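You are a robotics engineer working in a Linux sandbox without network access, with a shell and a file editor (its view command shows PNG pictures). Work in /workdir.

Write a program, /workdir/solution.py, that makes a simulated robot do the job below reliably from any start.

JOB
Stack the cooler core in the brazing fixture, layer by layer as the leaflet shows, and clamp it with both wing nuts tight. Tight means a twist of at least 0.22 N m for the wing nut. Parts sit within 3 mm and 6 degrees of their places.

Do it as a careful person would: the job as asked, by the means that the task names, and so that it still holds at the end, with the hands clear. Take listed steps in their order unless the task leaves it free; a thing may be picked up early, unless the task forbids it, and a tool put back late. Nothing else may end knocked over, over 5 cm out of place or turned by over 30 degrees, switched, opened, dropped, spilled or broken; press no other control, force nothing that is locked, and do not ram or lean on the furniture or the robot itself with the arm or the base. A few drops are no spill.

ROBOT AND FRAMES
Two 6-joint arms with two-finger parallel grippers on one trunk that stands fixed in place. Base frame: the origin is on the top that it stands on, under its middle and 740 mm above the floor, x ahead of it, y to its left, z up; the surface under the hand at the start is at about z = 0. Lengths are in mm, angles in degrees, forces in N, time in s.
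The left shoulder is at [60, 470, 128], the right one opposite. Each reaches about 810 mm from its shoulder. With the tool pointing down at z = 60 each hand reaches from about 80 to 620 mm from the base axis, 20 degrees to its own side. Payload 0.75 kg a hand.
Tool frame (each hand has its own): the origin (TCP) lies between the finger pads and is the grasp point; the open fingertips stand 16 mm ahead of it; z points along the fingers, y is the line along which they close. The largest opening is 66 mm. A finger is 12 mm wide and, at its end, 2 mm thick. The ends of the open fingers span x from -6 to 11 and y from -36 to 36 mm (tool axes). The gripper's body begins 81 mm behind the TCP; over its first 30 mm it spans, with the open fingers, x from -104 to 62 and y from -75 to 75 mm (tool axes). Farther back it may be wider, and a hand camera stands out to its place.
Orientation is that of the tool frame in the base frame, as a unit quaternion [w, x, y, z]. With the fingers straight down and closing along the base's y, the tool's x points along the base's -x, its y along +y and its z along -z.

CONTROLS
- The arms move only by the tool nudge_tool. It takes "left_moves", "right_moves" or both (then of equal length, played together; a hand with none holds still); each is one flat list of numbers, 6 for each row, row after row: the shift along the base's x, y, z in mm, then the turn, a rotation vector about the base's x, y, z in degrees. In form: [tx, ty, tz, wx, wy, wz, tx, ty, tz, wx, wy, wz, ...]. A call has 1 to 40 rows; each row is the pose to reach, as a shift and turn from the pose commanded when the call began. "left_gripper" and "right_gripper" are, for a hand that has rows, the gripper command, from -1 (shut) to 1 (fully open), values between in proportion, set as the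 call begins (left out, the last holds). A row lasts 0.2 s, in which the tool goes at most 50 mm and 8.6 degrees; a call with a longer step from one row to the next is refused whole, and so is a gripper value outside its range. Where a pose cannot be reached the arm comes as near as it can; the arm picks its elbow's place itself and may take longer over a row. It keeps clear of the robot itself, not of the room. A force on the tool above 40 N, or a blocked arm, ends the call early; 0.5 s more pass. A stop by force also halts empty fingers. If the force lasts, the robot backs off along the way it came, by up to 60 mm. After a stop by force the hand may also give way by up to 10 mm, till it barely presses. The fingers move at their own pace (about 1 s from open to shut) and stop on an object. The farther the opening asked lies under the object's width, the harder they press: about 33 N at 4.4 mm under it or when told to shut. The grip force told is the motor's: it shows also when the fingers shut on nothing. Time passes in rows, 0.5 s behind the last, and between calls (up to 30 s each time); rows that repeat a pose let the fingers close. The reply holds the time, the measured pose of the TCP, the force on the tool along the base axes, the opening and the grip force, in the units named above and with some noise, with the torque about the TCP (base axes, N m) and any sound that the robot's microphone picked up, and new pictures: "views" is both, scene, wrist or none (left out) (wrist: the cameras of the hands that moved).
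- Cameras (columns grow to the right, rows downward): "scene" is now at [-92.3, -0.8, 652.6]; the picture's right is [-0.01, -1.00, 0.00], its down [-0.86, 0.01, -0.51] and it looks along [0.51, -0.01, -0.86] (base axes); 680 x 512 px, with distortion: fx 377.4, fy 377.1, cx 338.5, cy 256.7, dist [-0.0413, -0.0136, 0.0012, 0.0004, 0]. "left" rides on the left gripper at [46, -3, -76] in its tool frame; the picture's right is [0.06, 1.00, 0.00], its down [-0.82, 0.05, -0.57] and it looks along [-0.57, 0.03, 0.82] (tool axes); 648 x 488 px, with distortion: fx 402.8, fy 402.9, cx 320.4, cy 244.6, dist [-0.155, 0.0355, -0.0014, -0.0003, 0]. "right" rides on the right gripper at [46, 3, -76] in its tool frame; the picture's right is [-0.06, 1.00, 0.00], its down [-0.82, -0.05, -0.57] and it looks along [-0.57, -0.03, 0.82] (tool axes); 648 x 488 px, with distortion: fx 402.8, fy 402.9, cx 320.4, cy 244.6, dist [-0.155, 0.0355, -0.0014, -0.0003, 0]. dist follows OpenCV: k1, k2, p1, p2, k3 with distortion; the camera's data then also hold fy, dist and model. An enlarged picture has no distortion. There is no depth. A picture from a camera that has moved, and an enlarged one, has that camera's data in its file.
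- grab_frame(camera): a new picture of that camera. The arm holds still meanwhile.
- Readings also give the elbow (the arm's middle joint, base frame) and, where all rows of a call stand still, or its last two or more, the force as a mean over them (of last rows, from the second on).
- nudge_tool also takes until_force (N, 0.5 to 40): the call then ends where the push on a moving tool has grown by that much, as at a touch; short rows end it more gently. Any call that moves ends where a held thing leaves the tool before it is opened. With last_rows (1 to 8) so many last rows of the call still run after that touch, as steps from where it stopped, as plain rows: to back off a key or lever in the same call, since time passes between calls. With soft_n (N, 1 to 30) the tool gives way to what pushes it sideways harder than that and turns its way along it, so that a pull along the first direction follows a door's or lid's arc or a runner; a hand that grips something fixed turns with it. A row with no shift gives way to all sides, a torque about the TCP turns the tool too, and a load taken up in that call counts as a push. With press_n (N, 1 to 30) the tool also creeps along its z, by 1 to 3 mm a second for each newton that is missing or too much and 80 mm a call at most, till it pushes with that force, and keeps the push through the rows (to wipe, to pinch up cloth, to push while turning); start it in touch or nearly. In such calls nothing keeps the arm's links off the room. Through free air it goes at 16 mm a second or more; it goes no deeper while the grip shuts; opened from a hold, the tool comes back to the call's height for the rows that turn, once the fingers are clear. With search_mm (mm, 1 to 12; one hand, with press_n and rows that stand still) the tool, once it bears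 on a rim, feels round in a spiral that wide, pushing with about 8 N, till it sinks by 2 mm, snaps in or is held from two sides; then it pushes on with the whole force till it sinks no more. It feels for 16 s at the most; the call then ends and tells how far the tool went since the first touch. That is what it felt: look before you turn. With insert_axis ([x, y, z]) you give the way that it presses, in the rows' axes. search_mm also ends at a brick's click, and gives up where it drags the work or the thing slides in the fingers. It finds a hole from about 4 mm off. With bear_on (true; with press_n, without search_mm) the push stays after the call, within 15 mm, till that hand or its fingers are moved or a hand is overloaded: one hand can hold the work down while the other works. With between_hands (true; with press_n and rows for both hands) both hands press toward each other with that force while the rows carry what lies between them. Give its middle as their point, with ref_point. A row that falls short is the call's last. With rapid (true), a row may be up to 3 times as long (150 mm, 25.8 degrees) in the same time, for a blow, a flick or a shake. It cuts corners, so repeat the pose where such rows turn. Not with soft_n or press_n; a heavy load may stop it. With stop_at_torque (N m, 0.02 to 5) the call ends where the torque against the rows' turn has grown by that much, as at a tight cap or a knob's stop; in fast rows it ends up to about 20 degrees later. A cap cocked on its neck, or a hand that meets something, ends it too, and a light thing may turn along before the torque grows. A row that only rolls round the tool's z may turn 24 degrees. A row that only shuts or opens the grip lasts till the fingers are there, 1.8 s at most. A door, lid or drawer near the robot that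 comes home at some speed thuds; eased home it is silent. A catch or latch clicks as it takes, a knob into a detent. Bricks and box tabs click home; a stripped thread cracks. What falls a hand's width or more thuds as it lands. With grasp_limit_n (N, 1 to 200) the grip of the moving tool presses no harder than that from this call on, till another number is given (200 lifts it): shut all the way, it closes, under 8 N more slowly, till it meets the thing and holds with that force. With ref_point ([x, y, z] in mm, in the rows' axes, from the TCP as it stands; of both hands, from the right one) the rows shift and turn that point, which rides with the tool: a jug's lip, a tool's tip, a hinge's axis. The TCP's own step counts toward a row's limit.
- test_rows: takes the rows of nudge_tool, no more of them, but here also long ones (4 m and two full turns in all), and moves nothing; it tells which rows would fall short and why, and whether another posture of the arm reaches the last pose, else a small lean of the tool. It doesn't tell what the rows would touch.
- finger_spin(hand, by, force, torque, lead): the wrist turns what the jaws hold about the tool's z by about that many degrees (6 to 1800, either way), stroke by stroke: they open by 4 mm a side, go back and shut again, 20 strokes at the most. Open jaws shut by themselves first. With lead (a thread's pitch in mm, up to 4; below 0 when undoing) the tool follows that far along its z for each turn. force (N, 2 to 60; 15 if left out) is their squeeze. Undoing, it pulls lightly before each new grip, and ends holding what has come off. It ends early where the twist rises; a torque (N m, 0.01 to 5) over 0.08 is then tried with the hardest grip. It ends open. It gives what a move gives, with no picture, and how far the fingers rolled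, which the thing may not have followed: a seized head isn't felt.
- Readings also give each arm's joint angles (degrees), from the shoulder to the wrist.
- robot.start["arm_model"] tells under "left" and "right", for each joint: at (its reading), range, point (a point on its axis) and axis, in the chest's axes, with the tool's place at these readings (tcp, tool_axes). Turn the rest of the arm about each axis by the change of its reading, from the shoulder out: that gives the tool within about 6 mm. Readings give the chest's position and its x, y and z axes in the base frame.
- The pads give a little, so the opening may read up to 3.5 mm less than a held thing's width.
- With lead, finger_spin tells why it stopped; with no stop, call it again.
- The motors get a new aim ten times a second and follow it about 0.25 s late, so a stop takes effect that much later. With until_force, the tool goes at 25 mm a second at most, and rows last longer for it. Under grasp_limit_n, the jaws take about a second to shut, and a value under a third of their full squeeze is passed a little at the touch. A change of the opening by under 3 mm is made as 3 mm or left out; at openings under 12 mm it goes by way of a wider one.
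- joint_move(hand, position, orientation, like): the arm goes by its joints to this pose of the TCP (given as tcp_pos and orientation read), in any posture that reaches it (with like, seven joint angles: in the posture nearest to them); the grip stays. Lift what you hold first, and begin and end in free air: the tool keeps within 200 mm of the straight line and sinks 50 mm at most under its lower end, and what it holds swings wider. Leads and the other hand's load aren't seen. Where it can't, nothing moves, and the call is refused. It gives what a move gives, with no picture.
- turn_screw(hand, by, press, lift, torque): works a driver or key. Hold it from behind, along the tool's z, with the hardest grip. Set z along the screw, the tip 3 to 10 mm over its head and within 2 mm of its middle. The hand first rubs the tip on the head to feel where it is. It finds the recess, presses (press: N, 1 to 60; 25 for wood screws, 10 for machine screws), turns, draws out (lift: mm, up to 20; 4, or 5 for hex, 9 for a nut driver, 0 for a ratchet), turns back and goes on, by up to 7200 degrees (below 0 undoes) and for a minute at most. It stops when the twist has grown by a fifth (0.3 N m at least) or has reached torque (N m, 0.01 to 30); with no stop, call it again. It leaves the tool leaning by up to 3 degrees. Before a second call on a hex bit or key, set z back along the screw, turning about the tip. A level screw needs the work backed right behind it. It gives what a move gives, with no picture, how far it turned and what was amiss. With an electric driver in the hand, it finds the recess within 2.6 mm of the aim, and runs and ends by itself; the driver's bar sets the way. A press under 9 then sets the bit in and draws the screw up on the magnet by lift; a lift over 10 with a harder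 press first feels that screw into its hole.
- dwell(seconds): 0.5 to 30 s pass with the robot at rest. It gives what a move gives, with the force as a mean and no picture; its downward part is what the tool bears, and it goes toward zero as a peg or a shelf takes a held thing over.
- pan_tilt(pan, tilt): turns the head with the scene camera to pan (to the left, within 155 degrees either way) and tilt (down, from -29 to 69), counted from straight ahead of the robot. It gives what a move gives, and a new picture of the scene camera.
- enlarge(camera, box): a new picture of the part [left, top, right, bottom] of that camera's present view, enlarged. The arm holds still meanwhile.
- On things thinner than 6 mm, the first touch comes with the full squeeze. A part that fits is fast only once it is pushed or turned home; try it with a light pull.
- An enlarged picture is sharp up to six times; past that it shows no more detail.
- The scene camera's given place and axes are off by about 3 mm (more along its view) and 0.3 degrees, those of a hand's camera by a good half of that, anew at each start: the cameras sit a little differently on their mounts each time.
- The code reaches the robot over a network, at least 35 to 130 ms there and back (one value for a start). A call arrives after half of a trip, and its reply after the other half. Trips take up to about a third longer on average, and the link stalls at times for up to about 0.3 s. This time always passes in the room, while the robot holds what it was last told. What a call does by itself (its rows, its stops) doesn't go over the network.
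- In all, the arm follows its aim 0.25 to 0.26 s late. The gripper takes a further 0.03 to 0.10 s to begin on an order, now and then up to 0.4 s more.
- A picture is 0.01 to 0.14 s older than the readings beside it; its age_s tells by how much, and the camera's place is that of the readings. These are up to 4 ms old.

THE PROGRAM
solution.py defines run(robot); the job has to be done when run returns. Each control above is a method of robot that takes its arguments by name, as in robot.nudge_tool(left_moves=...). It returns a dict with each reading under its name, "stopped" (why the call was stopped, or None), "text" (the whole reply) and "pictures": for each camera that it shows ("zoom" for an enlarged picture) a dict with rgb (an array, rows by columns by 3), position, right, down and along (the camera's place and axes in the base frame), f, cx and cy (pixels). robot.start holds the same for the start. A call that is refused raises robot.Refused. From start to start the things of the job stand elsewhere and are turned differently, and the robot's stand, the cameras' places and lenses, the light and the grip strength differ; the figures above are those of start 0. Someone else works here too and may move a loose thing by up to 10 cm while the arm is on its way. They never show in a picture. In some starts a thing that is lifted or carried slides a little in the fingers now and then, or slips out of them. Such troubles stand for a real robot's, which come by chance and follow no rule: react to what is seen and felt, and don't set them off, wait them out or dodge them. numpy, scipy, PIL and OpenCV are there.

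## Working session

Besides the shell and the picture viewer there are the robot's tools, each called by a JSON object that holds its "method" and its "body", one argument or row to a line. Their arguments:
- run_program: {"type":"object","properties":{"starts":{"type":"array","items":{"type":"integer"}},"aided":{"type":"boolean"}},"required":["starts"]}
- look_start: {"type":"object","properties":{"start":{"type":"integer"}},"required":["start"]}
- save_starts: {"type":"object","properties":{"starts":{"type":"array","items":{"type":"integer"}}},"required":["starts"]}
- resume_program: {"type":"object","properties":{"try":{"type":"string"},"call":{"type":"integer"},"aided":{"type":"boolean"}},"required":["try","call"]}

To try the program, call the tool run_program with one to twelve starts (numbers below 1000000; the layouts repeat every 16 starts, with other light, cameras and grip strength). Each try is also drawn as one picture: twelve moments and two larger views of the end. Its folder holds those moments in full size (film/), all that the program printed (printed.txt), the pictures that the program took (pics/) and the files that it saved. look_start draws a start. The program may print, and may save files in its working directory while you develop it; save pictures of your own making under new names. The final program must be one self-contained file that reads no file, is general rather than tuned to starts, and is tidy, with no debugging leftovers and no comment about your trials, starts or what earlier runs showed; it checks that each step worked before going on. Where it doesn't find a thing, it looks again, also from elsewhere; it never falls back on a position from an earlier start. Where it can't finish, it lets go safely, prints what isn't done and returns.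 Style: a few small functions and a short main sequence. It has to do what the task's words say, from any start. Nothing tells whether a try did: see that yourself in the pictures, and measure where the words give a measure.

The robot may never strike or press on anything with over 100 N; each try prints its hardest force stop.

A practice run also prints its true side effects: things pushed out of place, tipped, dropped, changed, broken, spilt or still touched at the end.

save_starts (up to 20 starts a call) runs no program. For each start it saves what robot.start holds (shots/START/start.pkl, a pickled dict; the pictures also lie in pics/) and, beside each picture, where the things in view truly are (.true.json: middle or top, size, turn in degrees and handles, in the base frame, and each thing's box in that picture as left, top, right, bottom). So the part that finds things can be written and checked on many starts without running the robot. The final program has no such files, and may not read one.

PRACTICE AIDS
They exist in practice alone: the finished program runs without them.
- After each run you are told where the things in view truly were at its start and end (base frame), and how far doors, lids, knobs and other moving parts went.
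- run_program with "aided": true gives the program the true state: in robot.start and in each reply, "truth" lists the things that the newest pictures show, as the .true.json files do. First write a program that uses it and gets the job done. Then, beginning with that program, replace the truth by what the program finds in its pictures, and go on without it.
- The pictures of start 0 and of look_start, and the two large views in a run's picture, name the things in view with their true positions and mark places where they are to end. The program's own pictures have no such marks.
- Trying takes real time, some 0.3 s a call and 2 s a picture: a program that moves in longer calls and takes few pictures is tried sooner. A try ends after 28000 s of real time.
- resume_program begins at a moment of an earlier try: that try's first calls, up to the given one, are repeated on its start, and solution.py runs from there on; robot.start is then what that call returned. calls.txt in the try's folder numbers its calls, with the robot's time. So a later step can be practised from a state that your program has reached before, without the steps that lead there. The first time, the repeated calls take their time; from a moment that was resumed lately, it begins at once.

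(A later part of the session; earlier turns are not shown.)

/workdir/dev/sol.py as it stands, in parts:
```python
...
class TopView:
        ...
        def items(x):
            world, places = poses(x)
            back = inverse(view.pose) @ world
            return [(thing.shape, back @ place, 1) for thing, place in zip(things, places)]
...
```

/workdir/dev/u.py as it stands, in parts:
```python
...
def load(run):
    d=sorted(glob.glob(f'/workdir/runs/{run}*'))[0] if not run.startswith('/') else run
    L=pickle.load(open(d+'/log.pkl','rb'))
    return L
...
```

{"method": "run_program", "body": {
  "starts": [0,7],
  "aided": true
}}

```text
start 0: the program ran to its end; ended at 186 s after 85 calls; force stops 0; side effects: none; picture: runs/012_start0/film.png
truly, at the start (base frame, mm): thick side plate middle [502.0, -165.0, 15.0], turned -90.0 degrees; short bar middle [570.0, -140.0, 5.0], turned 46.0 degrees; short bar middle [128.0, -176.0, 5.0], turned -37.0 degrees; wide fin middle [321.0, 310.0, 5.0], turned -93.0 degrees; thin parting sheet middle [417.0, -165.0, 13.0], turned -90.0 degrees; long bar middle [513.0, 241.0, 5.0], turned -87.0 degrees; long bar middle [474.0, 468.0, 5.0], turned 2.0 degrees; narrow fin middle [423.0, 344.0, 5.0], turned -109.0 degrees; thin parting sheet middle [332.0, -165.0, 13.0], turned -90.0 degrees; short bar middle [260.0, 240.0, 5.0], turned 16.0 degrees; short bar middle [414.0, 182.0, 5.0], turned -53.0 degrees; wide fin middle [119.0, 282.0, 5.0], turned -96.0 degrees; thick side plate middle [247.0, -165.0, 15.0], turned -90.0 degrees; graphite block middle [404.0, 48.0, 5.0], turned -90.0 degrees; pressure bar middle [499.0, 44.0, 5.0], turned -80.0 degrees; wing nut middle [387.0, -440.0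, 10.0], turned 47.0 degrees
truly, at the end (base frame, mm): short bar middle [128.0, -176.0, 5.0], turned -37.0 degrees; wide fin middle [321.0, 310.0, 5.0], turned -93.0 degrees; thin parting sheet middle [417.0, -165.0, 13.0], turned -90.0 degrees; long bar middle [513.0, 241.0, 5.0], turned -87.0 degrees; long bar middle [474.0, 468.0, 5.0], turned 2.0 degrees; narrow fin middle [423.0, 344.0, 5.0], turned -109.0 degrees; thin parting sheet middle [332.0, -165.0, 13.0], turned -90.0 degrees; short bar middle [260.0, 240.0, 5.0], turned 16.0 degrees; short bar middle [414.0, 182.0, 5.0], turned -53.0 degrees; wide fin middle [119.0, 282.0, 5.0], turned -96.0 degrees; thick side plate middle [286.0, 59.0, 38.0], turned 119.0 degrees; graphite block middle [404.0, 48.0, 5.0], turned -90.0 degrees; pressure bar middle [499.0, 44.0, 5.0], turned -80.0 degrees; wing nut middle [552.0, -305.0, 10.0], turned 163.0 degrees; brazing fixture middle [260.0, 70.0, 47.0], turned -90.0 degrees; short threaded boss middle [245.0, 540.0, 12.0], turned 0.0 degrees
^^^^^^^^^^^^^^^^^^^^^^^^^^^^^^^^^^^^^
  File "solution.py", line 1062, in approach
    arm.travel(bench.hover(arm, pose))
    ~~~~~~~~~~^^^^^^^^^^^^^^^^^^^^^^^^
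  File "solution.py", line 785, in travel
    self.follow(self.swing(self.joints, self.need(goal)), **options)
    ~~~~~~~~~~~^^^^^^^^^^^^^^^^^^^^^^^^^^^^^^^^^^^^^^^^^^^^^^^^^^^^^
  File "solution.py", line 749, in follow
    raise Trouble(f'the {self.hand} arm was stopped: {stopped}')
<run_path>.Trouble: the right arm was stopped: stopped in row 13 (right hand): the held thing left the tool; the commanded pose is now the measured one

calls 86 real 150 s

start 7: the program ran to its end; ended at 214 s after 106 calls; force stops 0; side effects: bp plate2 is still touched; picture: runs/012_start7/film.png
truly, at the start (base frame, mm): thick side plate middle [436.0, -130.0, 15.0], turned -83.0 degrees; short bar middle [284.0, -291.0, 5.0], turned 142.0 degrees; short bar middle [323.0, -364.0, 5.0], turned -121.0 degrees; wide fin middle [322.0, 294.0, 5.0], turned -98.0 degrees; thin parting sheet middle [352.0, -139.0, 13.0], turned -83.0 degrees; long bar middle [529.0, 326.0, 5.0], turned 120.0 degrees; long bar middle [446.0, 318.0, 5.0], turned 92.0 degrees; narrow fin middle [400.0, 296.0, 5.0], turned -88.0 degrees; thin parting sheet middle [268.0, -149.0, 13.0], turned -83.0 degrees; short bar middle [429.0, -2.0, 5.0], turned 88.0 degrees; short bar middle [547.0, 211.0, 5.0], turned 2.0 degrees; wide fin middle [160.0, 264.0, 5.0], turned -3.0 degrees; thick side plate middle [183.0, -159.0, 15.0], turned -83.0 degrees; graphite block middle [377.0, 108.0, 5.0], turned -103.0 degrees; pressure bar middle [487.0, 91.0, 5.0], turned -89.0 degrees; wing nut middle [559.0, -355.0, 10.0], turned 47.0 degrees
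truly, at the end (base frame, mm): thick side plate middle [261.0, 71.0, 23.0], turned 90.0 degrees; short bar middle [284.0, -291.0, 5.0], turned 142.0 degrees; short bar middle [323.0, -364.0, 5.0], turned -121.0 degrees; wide fin middle [322.0, 294.0, 5.0], turned -98.0 degrees; thin parting sheet middle [352.0, -139.0, 13.0], turned -83.0 degrees; long bar middle [529.0, 326.0, 5.0], turned 120.0 degrees; long bar middle [446.0, 318.0, 5.0], turned 92.0 degrees; narrow fin middle [400.0, 296.0, 5.0], turned -88.0 degrees; thin parting sheet middle [268.0, -149.0, 13.0], turned -83.0 degrees; short bar middle [429.0, -2.0, 5.0], turned 88.0 degrees; short bar middle [547.0, 211.0, 5.0], turned 2.0 degrees; wide fin middle [160.0, 264.0, 5.0], turned -3.0 degrees; thick side plate middle [183.0, -159.0, 15.0], turned -83.0 degrees; graphite block middle [377.0, 108.0, 5.0], turned -103.0 degrees; pressure bar middle [487.0, 91.0, 5.0], turned -89.0 degrees; wing nut middle [559.0, -355.0, 10.0], turned 47.0 degrees

  File "solution.py", line 1261, in stack_core
    stack_part(bench, kind, way, level, crowded=layer is NARROW and count > 0)
    ~~~~~~~~~~^^^^^^^^^^^^^^^^^^^^^^^^^^^^^^^^^^^^^^^^^^^^^^^^^^^^^^^^^^^^^^^^
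  File "solution.py", line 1308, in g
    r=fn(*a,**k)
  File "solution.py", line 1243, in stack_part
    lower(arm, poses[0])
    ~~~~~^^^^^^^^^^^^^^^
  File "solution.py", line 1308, in g
    r=fn(*a,**k)
  File "solution.py", line 1071, in lower
    raise Trouble(f'the {arm.hand} hand met something {short:.0f} mm too early')
<run_path>.Trouble: the right hand met something 5 mm too early

calls 107 real 176 s
```

```bash
cd /workdir/runs; for s in 0 7; do cat 012_start$s/trace.txt | sed -n '/fit 14 /,/^Traceback/p'; done; cd ../dev; python3 - <<'E'
from u import *
L=load('012_start0')
for i in range(80,86): print(i,L[i][0],{k:(v if not k.endswith('moves') else len(v)//6) for k,v in L[i][1].items()},[L[i][2].get('right_'+k) for k in('tcp_pos','finger_gap','grasp_force')])
E
```

```text
  fit 14 @47 take_bearings q 0.93/100 s 0.84 x [ 0.2  0.1  0.1  0.  -0.  -0. ]
  fit 15 @53 take_bearings q 0.97/417 s 0.92 x [ 0.1 -0.1 -0.1 -0.  -0.   0. ]
  lower z39 [-0.9 -1.5 -0.6 -0.2  0.2  0.1] @54
  fit 16 @55 look_at/hand thin sheet q 1.00/134 s 0.99 x [ 1.1  2.1  2.5  0.  -0.1  0.1]
  top 16.0
  fit 17 @58 take_bearings q 0.98/388 s 0.97 x [ 0.1  0.3  0.3  0.  -0.1  0. ]
  lower z39 [-0.4  0.3 -2.1 -0.2  0.2 -0. ] @59
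  fit 18 @60 look_at/hand thin sheet q 1.00/136 s 0.99 x [ 1.1  2.9  2.3  0.  -0.   0.4]
  top 15.8
  fit 19 @63 take_bearings q 0.95/534 s 0.94 x [-0.1 -0.   0.  -0.  -0.  -0. ]
  lower z42 [-0.7 -0.9 -1.1 -0.1 -0.   0.1] @64
  fit 20 @65 look_at/hand thick plate q 1.00/124 s 0.99 x [-1.3 -2.1 -3.7  0.  -0.   0.1]
  top 13.3
  fit 21 @68 take_bearings q 0.96/477 s 0.96 x [ 0.   0.1  0.2 -0.  -0.  -0. ]
  lower z42 [-0.8 -0.4 -1.5  0.   0.2  0.1] @69
  fit 22 @70 look_at/hand thick plate q 1.00/124 s 0.99 x [-0.7 -2.8 -3.9  0.  -0.   0.1]
  top 13.1
== thick plate @71 t155
 take right thick plate [ 245.5 -164.7   12. ] yaw 90 hold [0.  0.  0.4] lean 5 @71 t155
  fit 23 @73 take_bearings q 0.94/593 s 0.80 x [ 0.1 -0.  -0.   0.   0.  -0. ]
  lower z42 [ 0.1 -1.2  1.4 -0.1 -0.  -0. ] @74
  fit 24 @75 look_at/hand thick plate q 1.00/127 s 0.99 x [ 0.2 -0.1 -1.3  0.  -0.  -0.1]
  top 15.7
  lower z11 [-0.6 -0.6 -0.5 -0.2  0.   0. ] @77
  trim z11 [ 0.6  0.6 -0.3 -0.  -0.4  0.1] @80
 took gap 53.5 force 22.5 @83 t177
  @85 nudge_tool stopped: stopped in row 13 (right hand): the held thing left the tool; the commanded pose is now the measured one stopped in row 13 (right hand): the held thing left the tool; the commanded pose is now the measured one
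Traceback (most recent call last):
== thick plate @74 t157
 take right thick plate [ 435.3 -127.7   12. ] yaw 97 hold [0.  0.  0.4] lean 5 @74 t157
  fit 24 @76 take_bearings q 0.86/636 s 0.86 x [ 0.1  0.3 -0.2  0.  -0.   0.1]
  lower z42 [ 0.4  0.7 -1.3 -0.1  0.  -0.1] @77
  fit 25 @78 look_at/hand thick plate q 1.00/129 s 0.99 x [ 0.   0.1 -0.7  0.  -0.  -0.1]
  top 16.3
  lower z12 [-0.3  0.1 -1.2 -0.1  0.   0. ] @80
  trim z12 [ 0.2  0.2  0.2 -0.1  0.   0. ] @83
 took gap 53.5 force 25.9 @86 t177
  fit 26 @90 check_grip/hand thick plate q 0.99/144 s 0.98 x [-0.1 -0.1 -0.7  0.  -0.8 -0.1]
  trim z100 [-1.1 -0.4  2.2  0.1  0.2  0.1] @96
  fit 27 @97 check_grip/hand thick plate q 0.99/144 s 0.96 x [ 0.5  0.1 -0.1  0.1  0.2  0.1]
  fit 28 @98 check_aim/head thick plate q 1.00/180 s 1.00 x [ 0.   0.3 -0.2 -0.2  0.3 -0.2]
  trim z100 [ 0.2  0.4  1.7  1.  -0.  -0. ] @103
Traceback (most recent call last):
80 nudge_tool {'right_moves': 5} [[247.0, -158.9, 26.4], 66.0, 0.0]
81 nudge_tool {'right_moves': 2, 'right_gripper': -1.0, 'grasp_limit_n': 25} [[247.0, -158.9, 26.5], 53.5, 22.5]
82 nudge_tool {'right_moves': 8} [[246.4, -158.8, 54.2], 53.5, 22.4]
83 nudge_tool {'right_moves': 10} [[245.4, -159.6, 140.2], 53.5, 22.5]
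84 nudge_tool {'right_moves': 20} [[263.1, -40.7, 152.7], 53.5, 22.2]
85 nudge_tool {'right_moves': 20} [[254.0, 45.5, 144.6], 0.7, 0.1]
```

View /workdir/runs/012_start0/film.png

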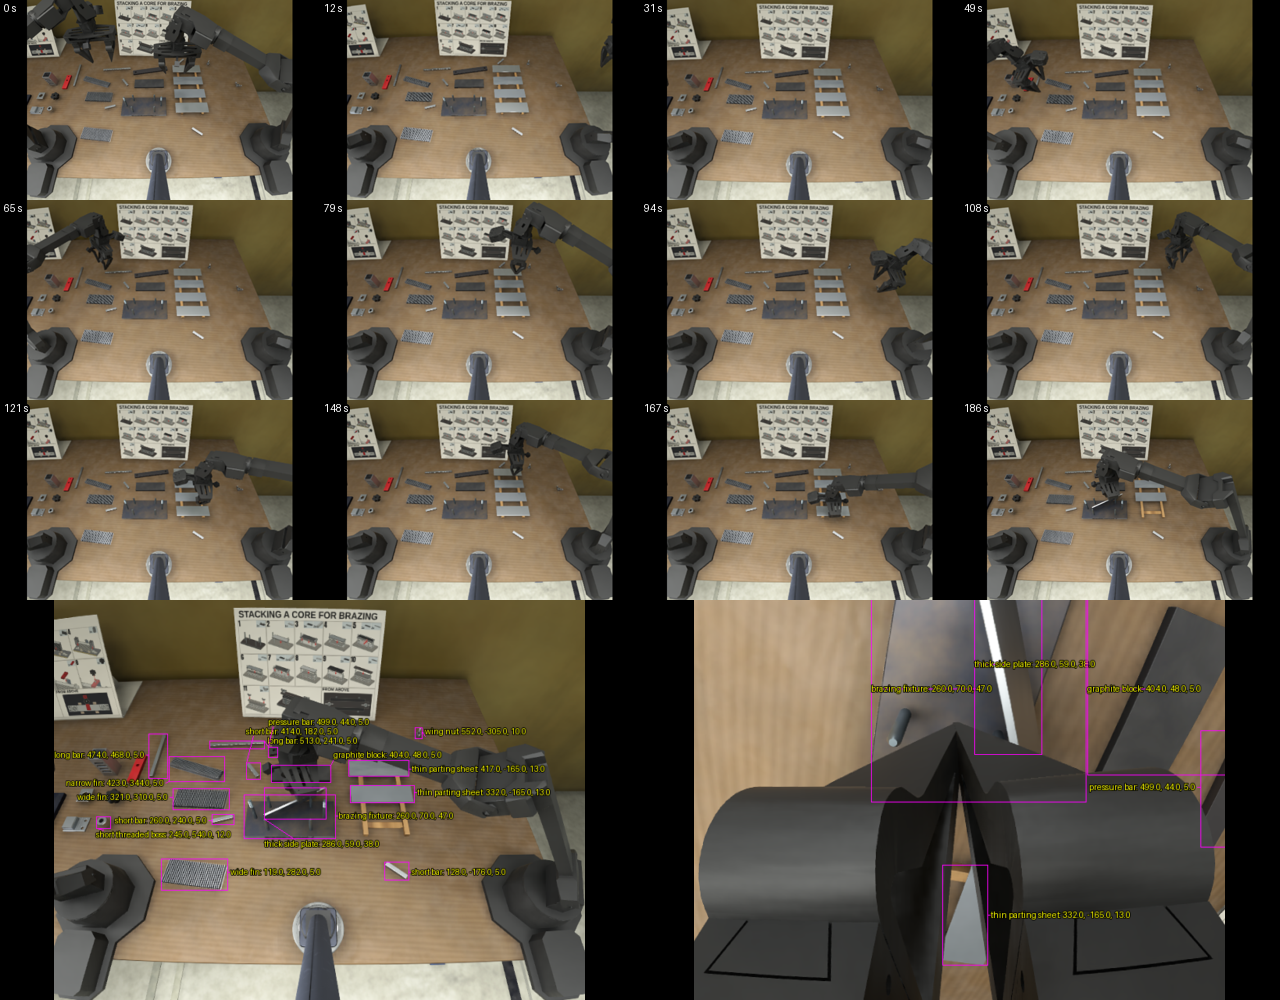

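```bash
cd /workdir; wc -l src/*.py; cat src/10*.py src/20*.py
```

```text
   80 src/10_geometry.py
  120 src/20_shapes.py
  177 src/30_vision.py
  226 src/40_survey.py
  281 src/50_arm.py
  168 src/60_bench.py
  211 src/70_handling.py
 1263 total
"""Stacks the cooler core in the brazing fixture and clamps it with the two wing nuts.

Things are found by fitting their edges in the pictures. The head camera maps the table; the hand
cameras tie each arm's joint readings to that map. Lengths are in mm, angles in degrees.
"""
from itertools import product

import cv2
import numpy as np
from scipy.optimize import minimize
from scipy.spatial import ConvexHull
from scipy.spatial.transform import Rotation


class Trouble(Exception):
    """A step did not work out."""


# ---------------------------------------------------------------- poses

def frame(shift=(0, 0, 0), turn=(0, 0, 0)):
    """A 4 x 4 pose from a shift and a rotation vector."""
    pose = np.eye(4)
    pose[:3, :3] = cv2.Rodrigues(np.radians(np.asarray(turn, float)))[0]
    pose[:3, 3] = shift
    return pose


def flat(x=0, y=0, z=0, yaw=0):
    return frame((x, y, z), (0, 0, yaw))


def moved(pose, step):
    """The pose after a shift and turn along its own axes."""
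    return pose @ frame(step[:3], step[3:6])


def inverse(pose):
    back = np.eye(4)
    back[:3, :3] = pose[:3, :3].T
    back[:3, 3] = -pose[:3, :3].T @ pose[:3, 3]
    return back


def apply(pose, points):
    return np.asarray(points) @ pose[:3, :3].T + pose[:3, 3]


def turn_of(matrix):
    return Rotation.from_matrix(matrix[:3, :3]).as_rotvec(degrees=True)


def yaw_of(pose):
    return np.degrees(np.arctan2(pose[1, 0], pose[0, 0]))


def step_between(start, end):
    """The shift and turn, along the start's own axes, that leads to the end."""
    change = inverse(start) @ end
    return np.r_[change[:3, 3], turn_of(change)]


def row_between(start, end):
    """The shift and turn, along the base's axes, that leads from start to end."""
    return np.r_[end[:3, 3] - start[:3, 3], turn_of(end[:3, :3] @ start[:3, :3].T)]


def from_axes(axes, position):
    pose = frame(position)
    pose[:3, :3] = Rotation.from_matrix(np.transpose(axes)).as_matrix()
    return pose


def spread(*sigmas):
    return np.diag(np.square(np.hstack(sigmas).astype(float)))


def raised(pose, height):
    return frame((0, 0, height)) @ pose


# ---------------------------------------------------------------- the things of the job

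class Shape:
    """Convex bodies, and the rims of holes in them, in a thing's own frame."""

    def __init__(self, *bodies, rims=()):
        self.bodies, self.planes, edges = bodies, [], []
        for points in bodies:
            hull = ConvexHull(points)
            faces = hull.equations
            self.planes.append(np.unique(faces.round(5), axis=0))
            for i, k in np.ndindex(hull.neighbors.shape):
                j = hull.neighbors[i, k]
                if i < j and faces[i, :3] @ faces[j, :3] < 0.9999:
                    edges.append((*points[np.delete(hull.simplices[i], k)], faces[i], faces[j]))
        for rim in rims:
            top = np.array([0, 0, 1, -rim[0, 2]])
            edges += [(a, b, top, -top) for a, b in zip(rim, np.roll(rim, 1, axis=0))]
        self.starts, self.ends, self.left, self.right = map(np.array, zip(*edges))
        self.sharp = (self.left[:, :3] * self.right[:, :3]).sum(1) < 0.7
        self.points = np.vstack(bodies)
        self.middles = np.array([(body.min(0) + body.max(0)) / 2 for body in bodies])
        self.radii = np.array([np.linalg.norm(np.ptp(body, axis=0)) / 2 for body in bodies])

    def outline(self, eye, step):
        """Evenly spaced points, with their directions, on the edges that face the eye."""
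        left, right = self.left @ np.r_[eye, 1] > 0, self.right @ np.r_[eye, 1] > 0
        shown = (left ^ right) | (left & self.sharp)
        starts, runs = self.starts[shown], (self.ends - self.starts)[shown]
        lengths = np.linalg.norm(runs, axis=1)
        total = np.cumsum(lengths)
        at = np.arange(step / 2, lengths.sum(), step)
        edge = np.searchsorted(total, at)
        along = runs[edge] / lengths[edge, None]
        return starts[edge] + along * (at - (total - lengths)[edge])[:, None], along

    def hides(self, eye, points):
        """Which of the points lie behind the shape, seen from the eye."""
        rays = points - eye
        lengths = np.linalg.norm(rays, axis=1)
        offsets = self.middles - eye
        near = (offsets ** 2).sum(1) - (rays / lengths[:, None] @ offsets.T) ** 2 < self.radii ** 2
        hidden = np.zeros(len(points), bool)
        for planes, mine in zip(self.planes, near.T):
            if mine.any():
                slope = rays[mine] @ planes[:, :3].T + 1e-9
                cut = -(planes @ np.r_[eye, 1] + 0.2) / slope
                enter = np.where(slope < 0, cut, 0).max(1)
                leave = np.where(slope > 0, cut, 9).min(1)
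                hidden[mine] |= (enter < leave) & (enter < 1 - 0.5 / lengths[mine])
        return hidden


def block(length, width, height):
    return np.array(list(product((-length / 2, length / 2), (-width / 2, width / 2), (0, height))))


def circle(x, y, z, radius):
    angles = np.linspace(0, 2 * np.pi, 16, endpoint=False)
    return np.c_[x + radius * np.cos(angles), y + radius * np.sin(angles), np.full(16, z)]


def post(x, y, *rings):
    """A round body through rings of (height, radius)."""
    return np.vstack([circle(x, y, z, radius) for z, radius in rings])


STUD_X, STUD_TOP, PIN_TOP, BASE_TOP, RACK_TOP = 84.75, 93.4, 62.7, 12.0, 12.0
SIZES = {
    'fixture': (220, 100, BASE_TOP), 'thick plate': (160, 54, 5), 'thin sheet': (160, 54, 1.5),
    'wide fin': (139, 54, 10), 'narrow fin': (160, 33, 10), 'short bar': (10, 54, 10),
    'long bar': (160, 10, 10), 'graphite block': (160, 54, 10), 'pressure bar': (200, 28, 10),
    'wing nut': (17, 40, 20),
}
ON_RACK = ('thick plate', 'thin sheet')
WING = [(6.2, 2.9), (12.5, 2.9), (20, 13.1), (18.6, 19.2), (12.4, 19.2), (6.2, 10.6)]
SHAPES = {kind: Shape(block(*size)) for kind, size in SIZES.items()} | {
    'fixture': Shape(
        block(*SIZES['fixture']),
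        *[post(x, y, (BASE_TOP, 4), (PIN_TOP - 5, 4), (PIN_TOP, 2.1))
          for x, y in product((-52, 52), (-31.75, 31.75))],
        *[post(x, 0, (BASE_TOP, 4), (STUD_TOP - 1.5, 4), (STUD_TOP, 2.9)) for x in (-STUD_X, STUD_X)]),
    'wide fin': Shape(block(134.6, 54, 10)),
    'narrow fin': Shape(block(160, 28.6, 10)),
    'pressure bar': Shape(block(*SIZES['pressure bar']), rims=[circle(x, 0, 10, 4.8) for x in (-STUD_X, STUD_X)]),
    'wing nut': Shape(
        post(0, 0, (0, 9.3), (10.6, 7.6)),
        *[np.array([(x, side * y, z) for y, z in WING for x in (-1.9, 1.9)]) for side in (-1, 1)],
        rims=[circle(0, 0, 10.6, 4.45)]),
}
TIP = np.array([4.1, 0, 15.6])
FINGER = np.array([(-1.05, 0, 15.6), (-21.2, 5.65, -41), (-1.05, 0.1, 15.6), (-21.2, 29.5, -41),
                   (9.25, 0, 15.6), (19.5, 5.65, -41), (9.25, 0.1, 15.6), (19.6, 29.5, -41)])
KNUCKLE = np.array(list(product((-24, 29), (5.6, 45), (-42, -62))))
HAND_CAMERA = np.array(list(product((34, 62), (-15, 15), (-68, -81))))
HAND_RAIL = np.array(list(product((-29, 29), (-70, 70), (-66, -130))))
HAND_BODY = np.array(list(product((-104, 62), (-75, 75), (-81, -160))))


def on_jaws(points, gap):
    """A finger's points, which count from its inner face, for both jaws in the tool's frame."""
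    return [(points + (0, gap / 2, 0)) * (1, side, 1) for side in (-1, 1)]


class Thing:
    """A thing of the job. Its frame lies in the middle of its underside, and the jaws close along its y."""

    def __init__(self, kind, pose):
        self.kind, self.pose = kind, pose
        self.sure, self.stacked = kind not in ON_RACK, False

    @property
    def shape(self):
        return SHAPES[self.kind]

    @property
    def size(self):
        return SIZES[self.kind]
```

```bash
cd /workdir; cat src/30*.py src/40*.py
```

```text
# ---------------------------------------------------------------- fitting edges in pictures

class View:
    """One picture with its lens and the camera's pose as the robot tells it."""

    def __init__(self, picture):
        self.image = cv2.GaussianBlur(picture['rgb'].astype(np.float32), (0, 0), 0.6)
        self.size = np.array(self.image.shape[1::-1])
        self.focal = np.array([picture['f'], picture.get('fy', picture['f'])])
        self.centre = np.array([picture['cx'], picture['cy']])
        self.lens = picture.get('dist', [0] * 5)
        self.pose = from_axes([picture['right'], picture['down'], picture['along']], picture['position'])
        self.open = np.ones(self.image.shape[:2], np.uint8)

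    def pixels(self, points):
        """Where points of the camera's frame show."""
        x, y = np.moveaxis(np.clip(points[..., :2] / np.maximum(points[..., 2:], 1), -1.4, 1.4), -1, 0)
        k1, k2, p1, p2, _ = self.lens
        r2 = x * x + y * y
        gain = 1 + k1 * r2 + k2 * r2 * r2 + 2 * p1 * y + 2 * p2 * x
        return np.stack([x * gain + p2 * r2, y * gain + p1 * r2], -1) * self.focal + self.centre

    def margin(self, pixels):
        return np.minimum(pixels, self.size - 1 - pixels).min(-1)

    def sees(self, pixels):
        seen = self.margin(pixels) > 4
        seen[seen] = self.open[tuple(pixels[seen].round().astype(int).T[::-1])] > 0
        return seen

    def colours(self, pixels):
        return cv2.remap(self.image, pixels.astype(np.float32), None, cv2.INTER_LINEAR,
                         borderMode=cv2.BORDER_REPLICATE)

    def cover(self, points, rim):
        """Marks the image of a convex body, and a rim round it, as hidden."""
        ahead = points[points[:, 2] > 5]
        if len(ahead) > 2:
            hull = cv2.convexHull(self.pixels(ahead).round().astype(np.int32))
            cv2.fillConvexPoly(self.open, hull, 0)
            cv2.polylines(self.open, [hull], True, 0, 2 * rim)

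    def edge_maps(self):
        """How much of an edge each pixel shows, for eight directions across it."""
        tone = np.log(self.image + 25)
        gx, gy = cv2.Sobel(tone, -1, 1, 0, scale=1 / 8), cv2.Sobel(tone, -1, 0, 1, scale=1 / 8)
        xx, xy, yy = [cv2.GaussianBlur((a * b).sum(2), (0, 0), 0.8) for a, b in ((gx, gx), (gx, gy), (gy, gy))]
        maps = []
        for angle in np.arange(8) * np.pi / 8:
            c, s = float(np.cos(angle)), float(np.sin(angle))
            across = c * c * xx + 2 * c * s * xy + s * s * yy
            strength = np.sqrt(np.maximum(4 * across - 3 * (xx + yy), 0))
            maps.append(np.clip((strength - 0.012) / 0.05, 0, 1) * self.open)
        return maps

    def nearest_edges(self, pixels, normals, reach):
        """Along each normal: how far off the likeliest edge lies, and how clear it is."""
        steps = np.arange(-reach - 1, reach + 1.01, 0.5)
        lines = pixels[:, None] + steps[:, None] * normals[:, None]
        aside = normals[:, None, ::-1] * (1, -1)
        profile = sum(self.colours(lines + offset * aside) for offset in (-2, 0, 2)) / 3
        slope = np.linalg.norm(profile[:, 2:] - profile[:, :-2], axis=2) / (profile.mean((1, 2))[:, None] + 25)
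        before, at, after, steps = slope[:, :-2], slope[:, 1:-1], slope[:, 2:], steps[2:-2]
        merit = ((at >= before) & (at > after)) * np.minimum(at, 0.12) * np.exp(-1.4 * (steps / reach) ** 2)
        best = np.arange(len(pixels)), merit.argmax(1)
        before, at, after = before[best], at[best], after[best]
        fine = 0.25 * np.clip((before - after) / np.minimum(before - 2 * at + after, -1e-6), -1, 1)
        return steps[best[1]] + fine, np.clip((at - 0.012) / 0.04, 0, 1) * (merit[best] > 0)


def expected_edges(view, scene, x, spacing):
    """The edge points that a scene should show: pixels, normals, derivatives by x, and whose they are.

    scene(x) lists (shape, pose in the camera's frame, weight); a weight of 0 only hides the others.
    """
    items = scene(x)
    own, owner, tangents = [], [], []
    for k, (shape, pose, weight) in enumerate(items):
        if weight:
            eye = inverse(pose)[:3, 3]
            points, along = shape.outline(eye, spacing / weight * max(np.linalg.norm(eye), 90) / view.focal[0])
            own.append(points)
            owner.append(np.full(len(points), k))
            tangents.append(along @ pose[:3, :3].T)
    own, owner, tangents = np.vstack(own), np.concatenate(owner), np.vstack(tangents)

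    def placed(items):
        poses = np.array([pose for _, pose, _ in items])[owner]
        return np.einsum('nij,nj->ni', poses[:, :3, :3], own) + poses[:, :3, 3]

    points = placed(items)
    seen = view.sees(view.pixels(points)) & (points[:, 2] > 20)
    for shape, pose, _ in items:
        back = inverse(pose)
        seen[seen] = ~shape.hides(back[:3, 3], apply(back, points[seen]))
    own, owner, points = own[seen], owner[seen], points[seen]
    pixels = view.pixels(points)
    normals = (view.pixels(points + 0.1 * tangents[seen]) - pixels)[:, ::-1] * (-1, 1)
    normals /= np.linalg.norm(normals, axis=1, keepdims=True) + 1e-9
    slopes = np.stack([(view.pixels(placed(scene(x + step))) - pixels) / 0.01 for step in np.eye(len(x)) / 100], -1)
    return pixels, normals, slopes, owner


def search(view, scene, prior, tolerances=(12, 8, 5, 3, 2)):
    """A rough fit from afar: many guesses at x, the best of which breed while the tolerance shrinks."""
    size = len(prior)
    pixels, normals, slopes, _ = expected_edges(view, scene, np.zeros(size), 8)
    if len(pixels) < 10:
        return np.zeros(size)
    random = np.random.default_rng(0)
    some = random.permutation(len(pixels))[:300]
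    pixels, normals, slopes = pixels[some], normals[some], slopes[some]
    direction = np.round(np.arctan2(normals[:, 1], normals[:, 0]) / np.pi * 8).astype(int) % 8
    stiffness, effect = np.linalg.inv(prior), np.einsum('nij,nik->jk', slopes, slopes) / len(slopes)
    guesses = random.normal(size=(4000, size)) @ np.linalg.cholesky(prior).T * 1.3
    sharp = view.edge_maps()
    for tolerance in tolerances:
        disc = cv2.getStructuringElement(cv2.MORPH_ELLIPSE, (tolerance // 2 * 2 + 1,) * 2)
        maps = np.stack([cv2.GaussianBlur(cv2.dilate(m, disc), (0, 0), tolerance / 2) for m in sharp])
        jitter = np.linalg.cholesky(np.linalg.inv(effect * size / tolerance ** 2 + 4 * stiffness))
        for _ in range(2):
            shifts = (guesses @ slopes.reshape(-1, size).T).reshape(len(guesses), -1, 2)
            at = np.clip(pixels + shifts + 0.5, 0, view.size - 1).astype(int)
            merit = maps[direction, at[..., 1], at[..., 0]].mean(1) - 0.003 * (guesses @ stiffness * guesses).sum(1)
            best = guesses[np.argsort(-merit)[:80]]
            guesses = np.vstack([best, np.repeat(best, 20, 0) + random.normal(size=(1600, size)) @ jitter.T])
    return best[0]


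class Fit:
    """The x, drawn toward 0 by its prior covariance, that lays scenes on the edges of their views."""

    def __init__(self, shots, prior, guess=None, reaches=(5, 3, 2, 2)):
        self.x = np.zeros(len(prior)) if guess is None else guess
        stiffness = np.linalg.inv(prior)
        for reach in reaches:
            rows = [self.measure(view, scene, reach) for view, scene in shots]
            slopes, offsets, clear, self.owner = (np.concatenate(part) for part in zip(*rows))
            step = np.zeros(len(prior))
            for _ in range(6):
                weights = clear / (1 + ((offsets - slopes @ step) / (0.3 * reach)) ** 2) ** 2 / 4
                information = slopes.T @ (slopes * weights[:, None]) + stiffness
                step = np.linalg.solve(information, slopes.T @ (weights * offsets) - stiffness @ self.x)
            self.x = self.x + step
        self.covariance = np.linalg.inv(information)
        self.matched, self.slopes = clear * (np.abs(offsets - slopes @ step) < 1.2), slopes

    def measure(self, view, scene, reach):
        pixels, normals, slopes, owner = expected_edges(view, scene, self.x, 7)
        offsets, clear = view.nearest_edges(pixels, normals, reach) if len(pixels) else (owner, owner)
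        return np.einsum('ni,nij->nj', normals, slopes), offsets, clear, owner

    def quality(self, item=None):
        """The share of the expected edges that were found, of all items or of one."""
        mine = self.matched if item is None else self.matched[self.owner == item]
        return mine.sum() / max(len(mine), 12)


    def support(self, unknowns):
        """The least share that was found of the edges that tell one of these unknowns."""
        telling = self.slopes[:, unknowns] ** 2
        return (self.matched @ telling / (telling.sum(0) + 1)).min()


def locate(view, thing, doubt, screens=(), must_tell=(0, 1)):
    """Corrects a thing's pose by a view. Gives the doubt that is left, or None if the thing doesn't show there."""
    back = inverse(view.pose)
    screens = [(other.shape, back @ other.pose, 0) for other in screens if other is not thing]

    def scene(x):
        return [(thing.shape, back @ moved(thing.pose, x), 1), *screens]
    fit = Fit([(view, scene)], doubt, search(view, scene, doubt))
    if fit.quality() < 0.45 or fit.support(must_tell) < 0.25:
        return None
    thing.pose = moved(thing.pose, fit.x)
    return fit.covariance

# ---------------------------------------------------------------- the table as the head camera sees it

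MAP_CORNER, MAP_SIZE, MAP_HEIGHT = np.array([-80, -600]), (800, 1240), 5.0
WANTED = {'fixture': 1, 'graphite block': 1, 'thick plate': 2, 'thin sheet': 2, 'wide fin': 2, 'pressure bar': 1,
          'narrow fin': 1, 'long bar': 2, 'short bar': 4, 'wing nut': 2}
ROBOT = [(0, 0, [(25, 50), (700, 30)]), *[(60, y, [(10, 108), (75, 70), (250, 58)]) for y in (-470, 470)]]


def cells(points):
    """Indices into a map, which has one cell to the square mm."""
    return tuple(np.clip(points[..., :2] - MAP_CORNER + 0.5, 0, np.subtract(MAP_SIZE, 1)).astype(int).T)


def paint(image, points, value, corner=MAP_CORNER):
    hull = cv2.convexHull(((points[:, 1::-1] - corner[::-1]) * 16).round().astype(np.int32))
    cv2.fillConvexPoly(image, hull, value, cv2.LINE_8, 4)


def grown(image, by):
    return cv2.dilate(image, cv2.getStructuringElement(cv2.MORPH_ELLIPSE, (2 * by + 1,) * 2))


class TopView:
    """The head camera's pictures laid flat on the table, with where they differ from its bare top."""

    def __init__(self, views):
        self.views, self.eye = views, views[0].pose[:3, 3]
        layers = np.array([self.laid_flat(view) for view in views])
        best = np.take_along_axis(layers, layers[..., 3:].argmax(0)[None], 0)[0]
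        seen, self.light = best[..., 3] > 0, best[..., :3].mean(2)
        tint = cv2.GaussianBlur(best[..., :3] / (3 * self.light[..., None] + 3), (0, 0), 0.7)
        bare = np.median(tint[seen], axis=0)
        for _ in range(2):
            plain = seen & (np.abs(tint - bare).sum(2) < 0.05)
            bare = self.smooth(tint * plain[..., None]) / self.smooth(plain)[..., None]
        self.filled = np.where(seen, np.clip((np.abs(tint - bare).sum(2) - 0.035) / 0.04, 0, 1), 1).astype(np.float32)
        self.light /= self.smooth(self.light * plain) / self.smooth(plain)
        wide = cv2.distanceTransform((self.filled > 0.3).astype(np.uint8), cv2.DIST_L2, 5) > 66
        bulky = cv2.distanceTransform(1 - wide.astype(np.uint8), cv2.DIST_L2, 5) < 70
        self.filled[bulky] *= 0.4
        self.unknown = self.filled.copy()

    @staticmethod
    def laid_flat(view):
        plane = inverse(view.pose) @ frame((*MAP_CORNER, MAP_HEIGHT))
        lens = np.c_[np.r_[np.diag(view.focal), [[0, 0]]], np.r_[view.centre, 1]]
        margin = view.margin(np.indices(view.size).T).astype(np.float32)
        return cv2.warpPerspective(np.dstack([view.image, margin]), lens @ plane[:3, [1, 0, 3]], MAP_SIZE[::-1],
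                                   flags=cv2.INTER_LINEAR | cv2.WARP_INVERSE_MAP)

    @staticmethod
    def smooth(image):
        small = cv2.resize(image.astype(np.float32), None, fx=0.05, fy=0.05, interpolation=cv2.INTER_AREA)
        return cv2.resize(cv2.GaussianBlur(small, (0, 0), 3), MAP_SIZE[::-1]) + 1e-6

    def silhouette(self, kind, pose):
        """A thing's image in the map: the window that it lies in, and the masks of all of it and of its top."""
        def image(points):
            rays = apply(pose, points) - self.eye
            return self.eye + rays * (MAP_HEIGHT - self.eye[2]) / rays[:, 2:]
        points = image(SHAPES[kind].points)
        low, high = np.array(cells(points.min(0) - 10)), np.array(cells(points.max(0) + 10)) + 1
        whole, top = np.zeros((2, *(high - low)), np.uint8)
        for body in SHAPES[kind].bodies:
            paint(whole, image(body), 1, MAP_CORNER + low)
            paint(top, image(body[body[:, 2] > 0.4 * body[:, 2].max()]), 1, MAP_CORNER + low)
        return np.s_[low[0]:high[0], low[1]:high[1]], whole, top

    def likeness(self, kind, pose, filled=None):
        """Near 1 where a thing of that kind fills its image and has bare table round it."""
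        window, whole, top = self.silhouette(kind, pose)
        filled = (self.unknown if filled is None else filled)[window]
        inside = min(cv2.mean(filled, part)[0] for part in (top, top & grown(1 - top, 4)))
        return inside - cv2.mean(filled, grown(whole, 6) - grown(whole, 1))[0]

    def merit(self, kind, pose):
        """The likeness, less a fine for a wrong tone: the graphite is darker than the table, the plates lighter."""
        window, _, top = self.silhouette(kind, pose)
        lighter = np.median(self.light[window][top > 0]) - 0.95
        wrong = lighter if kind == 'graphite block' else -lighter if kind in ON_RACK else 0
        return self.likeness(kind, pose) - np.clip(wrong, 0, 0.3)

    def explain(self, thing):
        window, whole, _ = self.silhouette(thing.kind, thing.pose)
        self.unknown[window][grown(whole, 3) > 0] = 0

    def proposals(self, kind):
        """The places (x, y, yaw) where a box of that kind's size fits best."""
        length, width = np.array(SIZES[kind][:2]) // 4 * 2 + 1
        small = cv2.resize(self.unknown, None, fx=0.5, fy=0.5, interpolation=cv2.INTER_AREA)
        found, rise = [], (RACK_TOP * (kind in ON_RACK) + SIZES[kind][2] / 2 - MAP_HEIGHT) / self.eye[2]
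        for yaw in range(0, 180, 5):
            turn = cv2.getRotationMatrix2D(np.divide(small.shape[::-1], 2), -yaw, 1)
            turn[:, 2] += 370 - np.divide(small.shape[::-1], 2)
            turned = cv2.warpAffine(small, turn, (740, 740), borderValue=1)
            box, near, far = (cv2.boxFilter(turned, -1, (int(width + rim), int(length + rim)), normalize=False)
                              for rim in (0, 2, 10))
            merit = box / (length * width) - (far - near) / (8 * (length + width + 12))
            for i, j in np.argwhere((merit > 0.3) & (merit == cv2.dilate(merit, np.ones((9, 9))))):
                place = 2 * (cv2.invertAffineTransform(turn) @ (j, i, 1))[::-1] + MAP_CORNER + 0.5
                found.append((merit[i, j], *(place + (self.eye[:2] - place) * rise), yaw))
        best = []
        for _, *place in sorted(found, reverse=True):
            inside = np.abs(place[:2] - MAP_CORNER - np.divide(MAP_SIZE, 2)) < np.divide(MAP_SIZE, 2) - 30
            if len(best) < 14 and inside.all() and all(np.hypot(*np.subtract(place, other)[:2]) > 25 for other in best):
                best.append(place)
        return best

    def settle(self, kind, place):
        """The pose near a place at which a thing of that kind fits its image best."""
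        def pose(x):
            return flat(x[0], x[1], RACK_TOP * (kind in ON_RACK), x[2])

        def unlike(x):
            return -self.likeness(kind, pose(x), self.filled)
        if kind == 'wing nut':
            place = min((np.add(place, (*shift, turn)) for shift in product((-6, 0, 6), repeat=2)
                         for turn in range(0, 180, 20)), key=unlike)
        simplex = np.vstack([np.zeros(3), np.diag([4, 4, 300 / max(SIZES[kind])])]) + place
        options = {'initial_simplex': simplex, 'xatol': 0.3, 'fatol': 0.01}
        return pose(minimize(unlike, place, method='Nelder-Mead', options=options).x)

    def tallest_unknown(self):
        """For each place, how tall something unexplained may stand there and still fit the picture."""
        there = cv2.morphologyEx((self.unknown > 0.3).astype(np.uint8), cv2.MORPH_OPEN, np.ones((7, 7)))
        solid, heights = there, there * np.float32(15)
        for height in range(15, 200, 10):
            scale = (self.eye[2] - MAP_HEIGHT) / (self.eye[2] - height)
            stretch = np.c_[np.eye(2) * scale, (self.eye[:2] - MAP_CORNER)[::-1] * (1 - scale)]
            solid = solid & cv2.warpAffine(there, stretch, MAP_SIZE[::-1], borderValue=1,
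                                           flags=cv2.INTER_NEAREST | cv2.WARP_INVERSE_MAP)
            heights += solid * np.float32(10)
        heights[:45 - MAP_CORNER[0]] = 0
        for x, y, rings in ROBOT:
            paint(heights, circle(x, y, 0, rings[0][1] + 15), 0)
        return heights


def missing(things):
    """The kinds of which there are too few, each as often as it lacks."""
    return [kind for kind, count in WANTED.items() for _ in range(count - sum(t.kind == kind for t in things))]


def take_stock(top, things):
    """Keeps the things that still lie where they did, and finds those that are missing."""
    things = [t for t in things if t.stacked or t.kind == 'fixture' or top.likeness(t.kind, t.pose) > 0.6]
    for thing in things:
        top.explain(thing)
    for group in (SIZES.keys() - {'short bar', 'wing nut'}, {'short bar', 'wing nut'}):
        found = [Thing(kind, top.settle(kind, place))
                 for kind in sorted(group & set(missing(things))) for place in top.proposals(kind)]
        while found := [t for t in found if t.kind in missing(things) and top.merit(t.kind, t.pose) > 0.45]:
            best = max(found, key=lambda t: top.merit(t.kind, t.pose))
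            found.remove(best)
            if top.merit(best.kind, best.pose) + sharpen(top.views, best) > 1.25:
                things.append(best)
                top.explain(best)
    return things


def head_shots(views, things, poses):
    """The views that show one of the things, each with its scene; poses(x) gives the map's and the things'."""
    def scene(view):
        def items(x):
            world, places = poses(x)
            back = inverse(view.pose) @ world
            return [(thing.shape, back @ place, 1) for thing, place in zip(things, places)]
        return items
    middles = np.array([thing.pose[:3, 3] for thing in things])
    return [(view, scene(view)) for view in views
            if view.margin(view.pixels(apply(inverse(view.pose), middles))).max() > -40]


def sharpen(views, thing):
    """Shifts and turns a thing on its support till its edges fit; gives the share of them that was found."""
    def pose(x):
        return thing.pose @ flat(x[0], x[1], 0, x[2])
    shots = head_shots(views, [thing], lambda x: (np.eye(4), [pose(x)]))
    if not shots:
        return 0
    fit = Fit(shots, spread(2, 2, 3), reaches=(3, 2, 2))
    thing.pose = pose(fit.x)
    return fit.quality()


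class Head:
    """The scene camera. It keeps one aim, so that all its pictures share one error."""

    TILES = [(left, top, left + 240, top + 181) for top in (108, 282) for left in (10, 220, 430)]

    def __init__(self, robot):
        self.robot, self.correction = robot, np.eye(4)
        self.whole = View(robot.pan_tilt(pan=0, tilt=58)['pictures']['scene'])

    def enlarged(self, box):
        view = View(self.robot.enlarge(camera='scene', box=[int(edge) for edge in box])['pictures']['zoom'])
        view.pose = self.correction @ view.pose
        return view

    def tiles(self):
        return [self.enlarged(box) for box in self.TILES]

    def close_up(self, points):
        pixels = self.whole.pixels(apply(inverse(self.correction @ self.whole.pose), points))
        half = self.whole.size * max((np.ptp(pixels, axis=0) / self.whole.size).max() + 0.02, 1 / 6) / 2
        middle = np.clip((pixels.min(0) + pixels.max(0)) / 2, half, self.whole.size - half)
        return self.enlarged([*(middle - half), *(middle + half)])

    def level(self, views, things):
        """Corrects the camera's height and lean, and the views', so that the big things have their known sizes."""
        things = [thing for thing in things if 'fin' not in thing.kind and thing.size[0] > 100]
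        eye = views[0].pose[:3, 3]

        def poses(x):
            error = frame(eye) @ frame((0, 0, x[0]), (x[1], x[2], 0)) @ frame(-eye)
            places = []
            for thing, (dx, dy, dz, turn) in zip(things, x[3:].reshape(-1, 4)):
                seen, ray = apply(error, thing.pose[:3, 3]), error[:3, :3] @ (thing.pose[:3, 3] - eye)
                middle = seen + ray * (thing.pose[2, 3] + dz - seen[2]) / ray[2]
                places.append(flat(*(middle + (dx, dy, 0)), yaw_of(thing.pose) + turn))
            return inverse(error), places
        prior = spread(6, 0.4, 0.4, *[(2, 2, 3 if thing.kind in ON_RACK else 0.1, 2) for thing in things])
        self.correction = inverse(poses(Fit(head_shots(views, things, poses), prior).x)[0])
        for view in views:
            view.pose = self.correction @ view.pose
```

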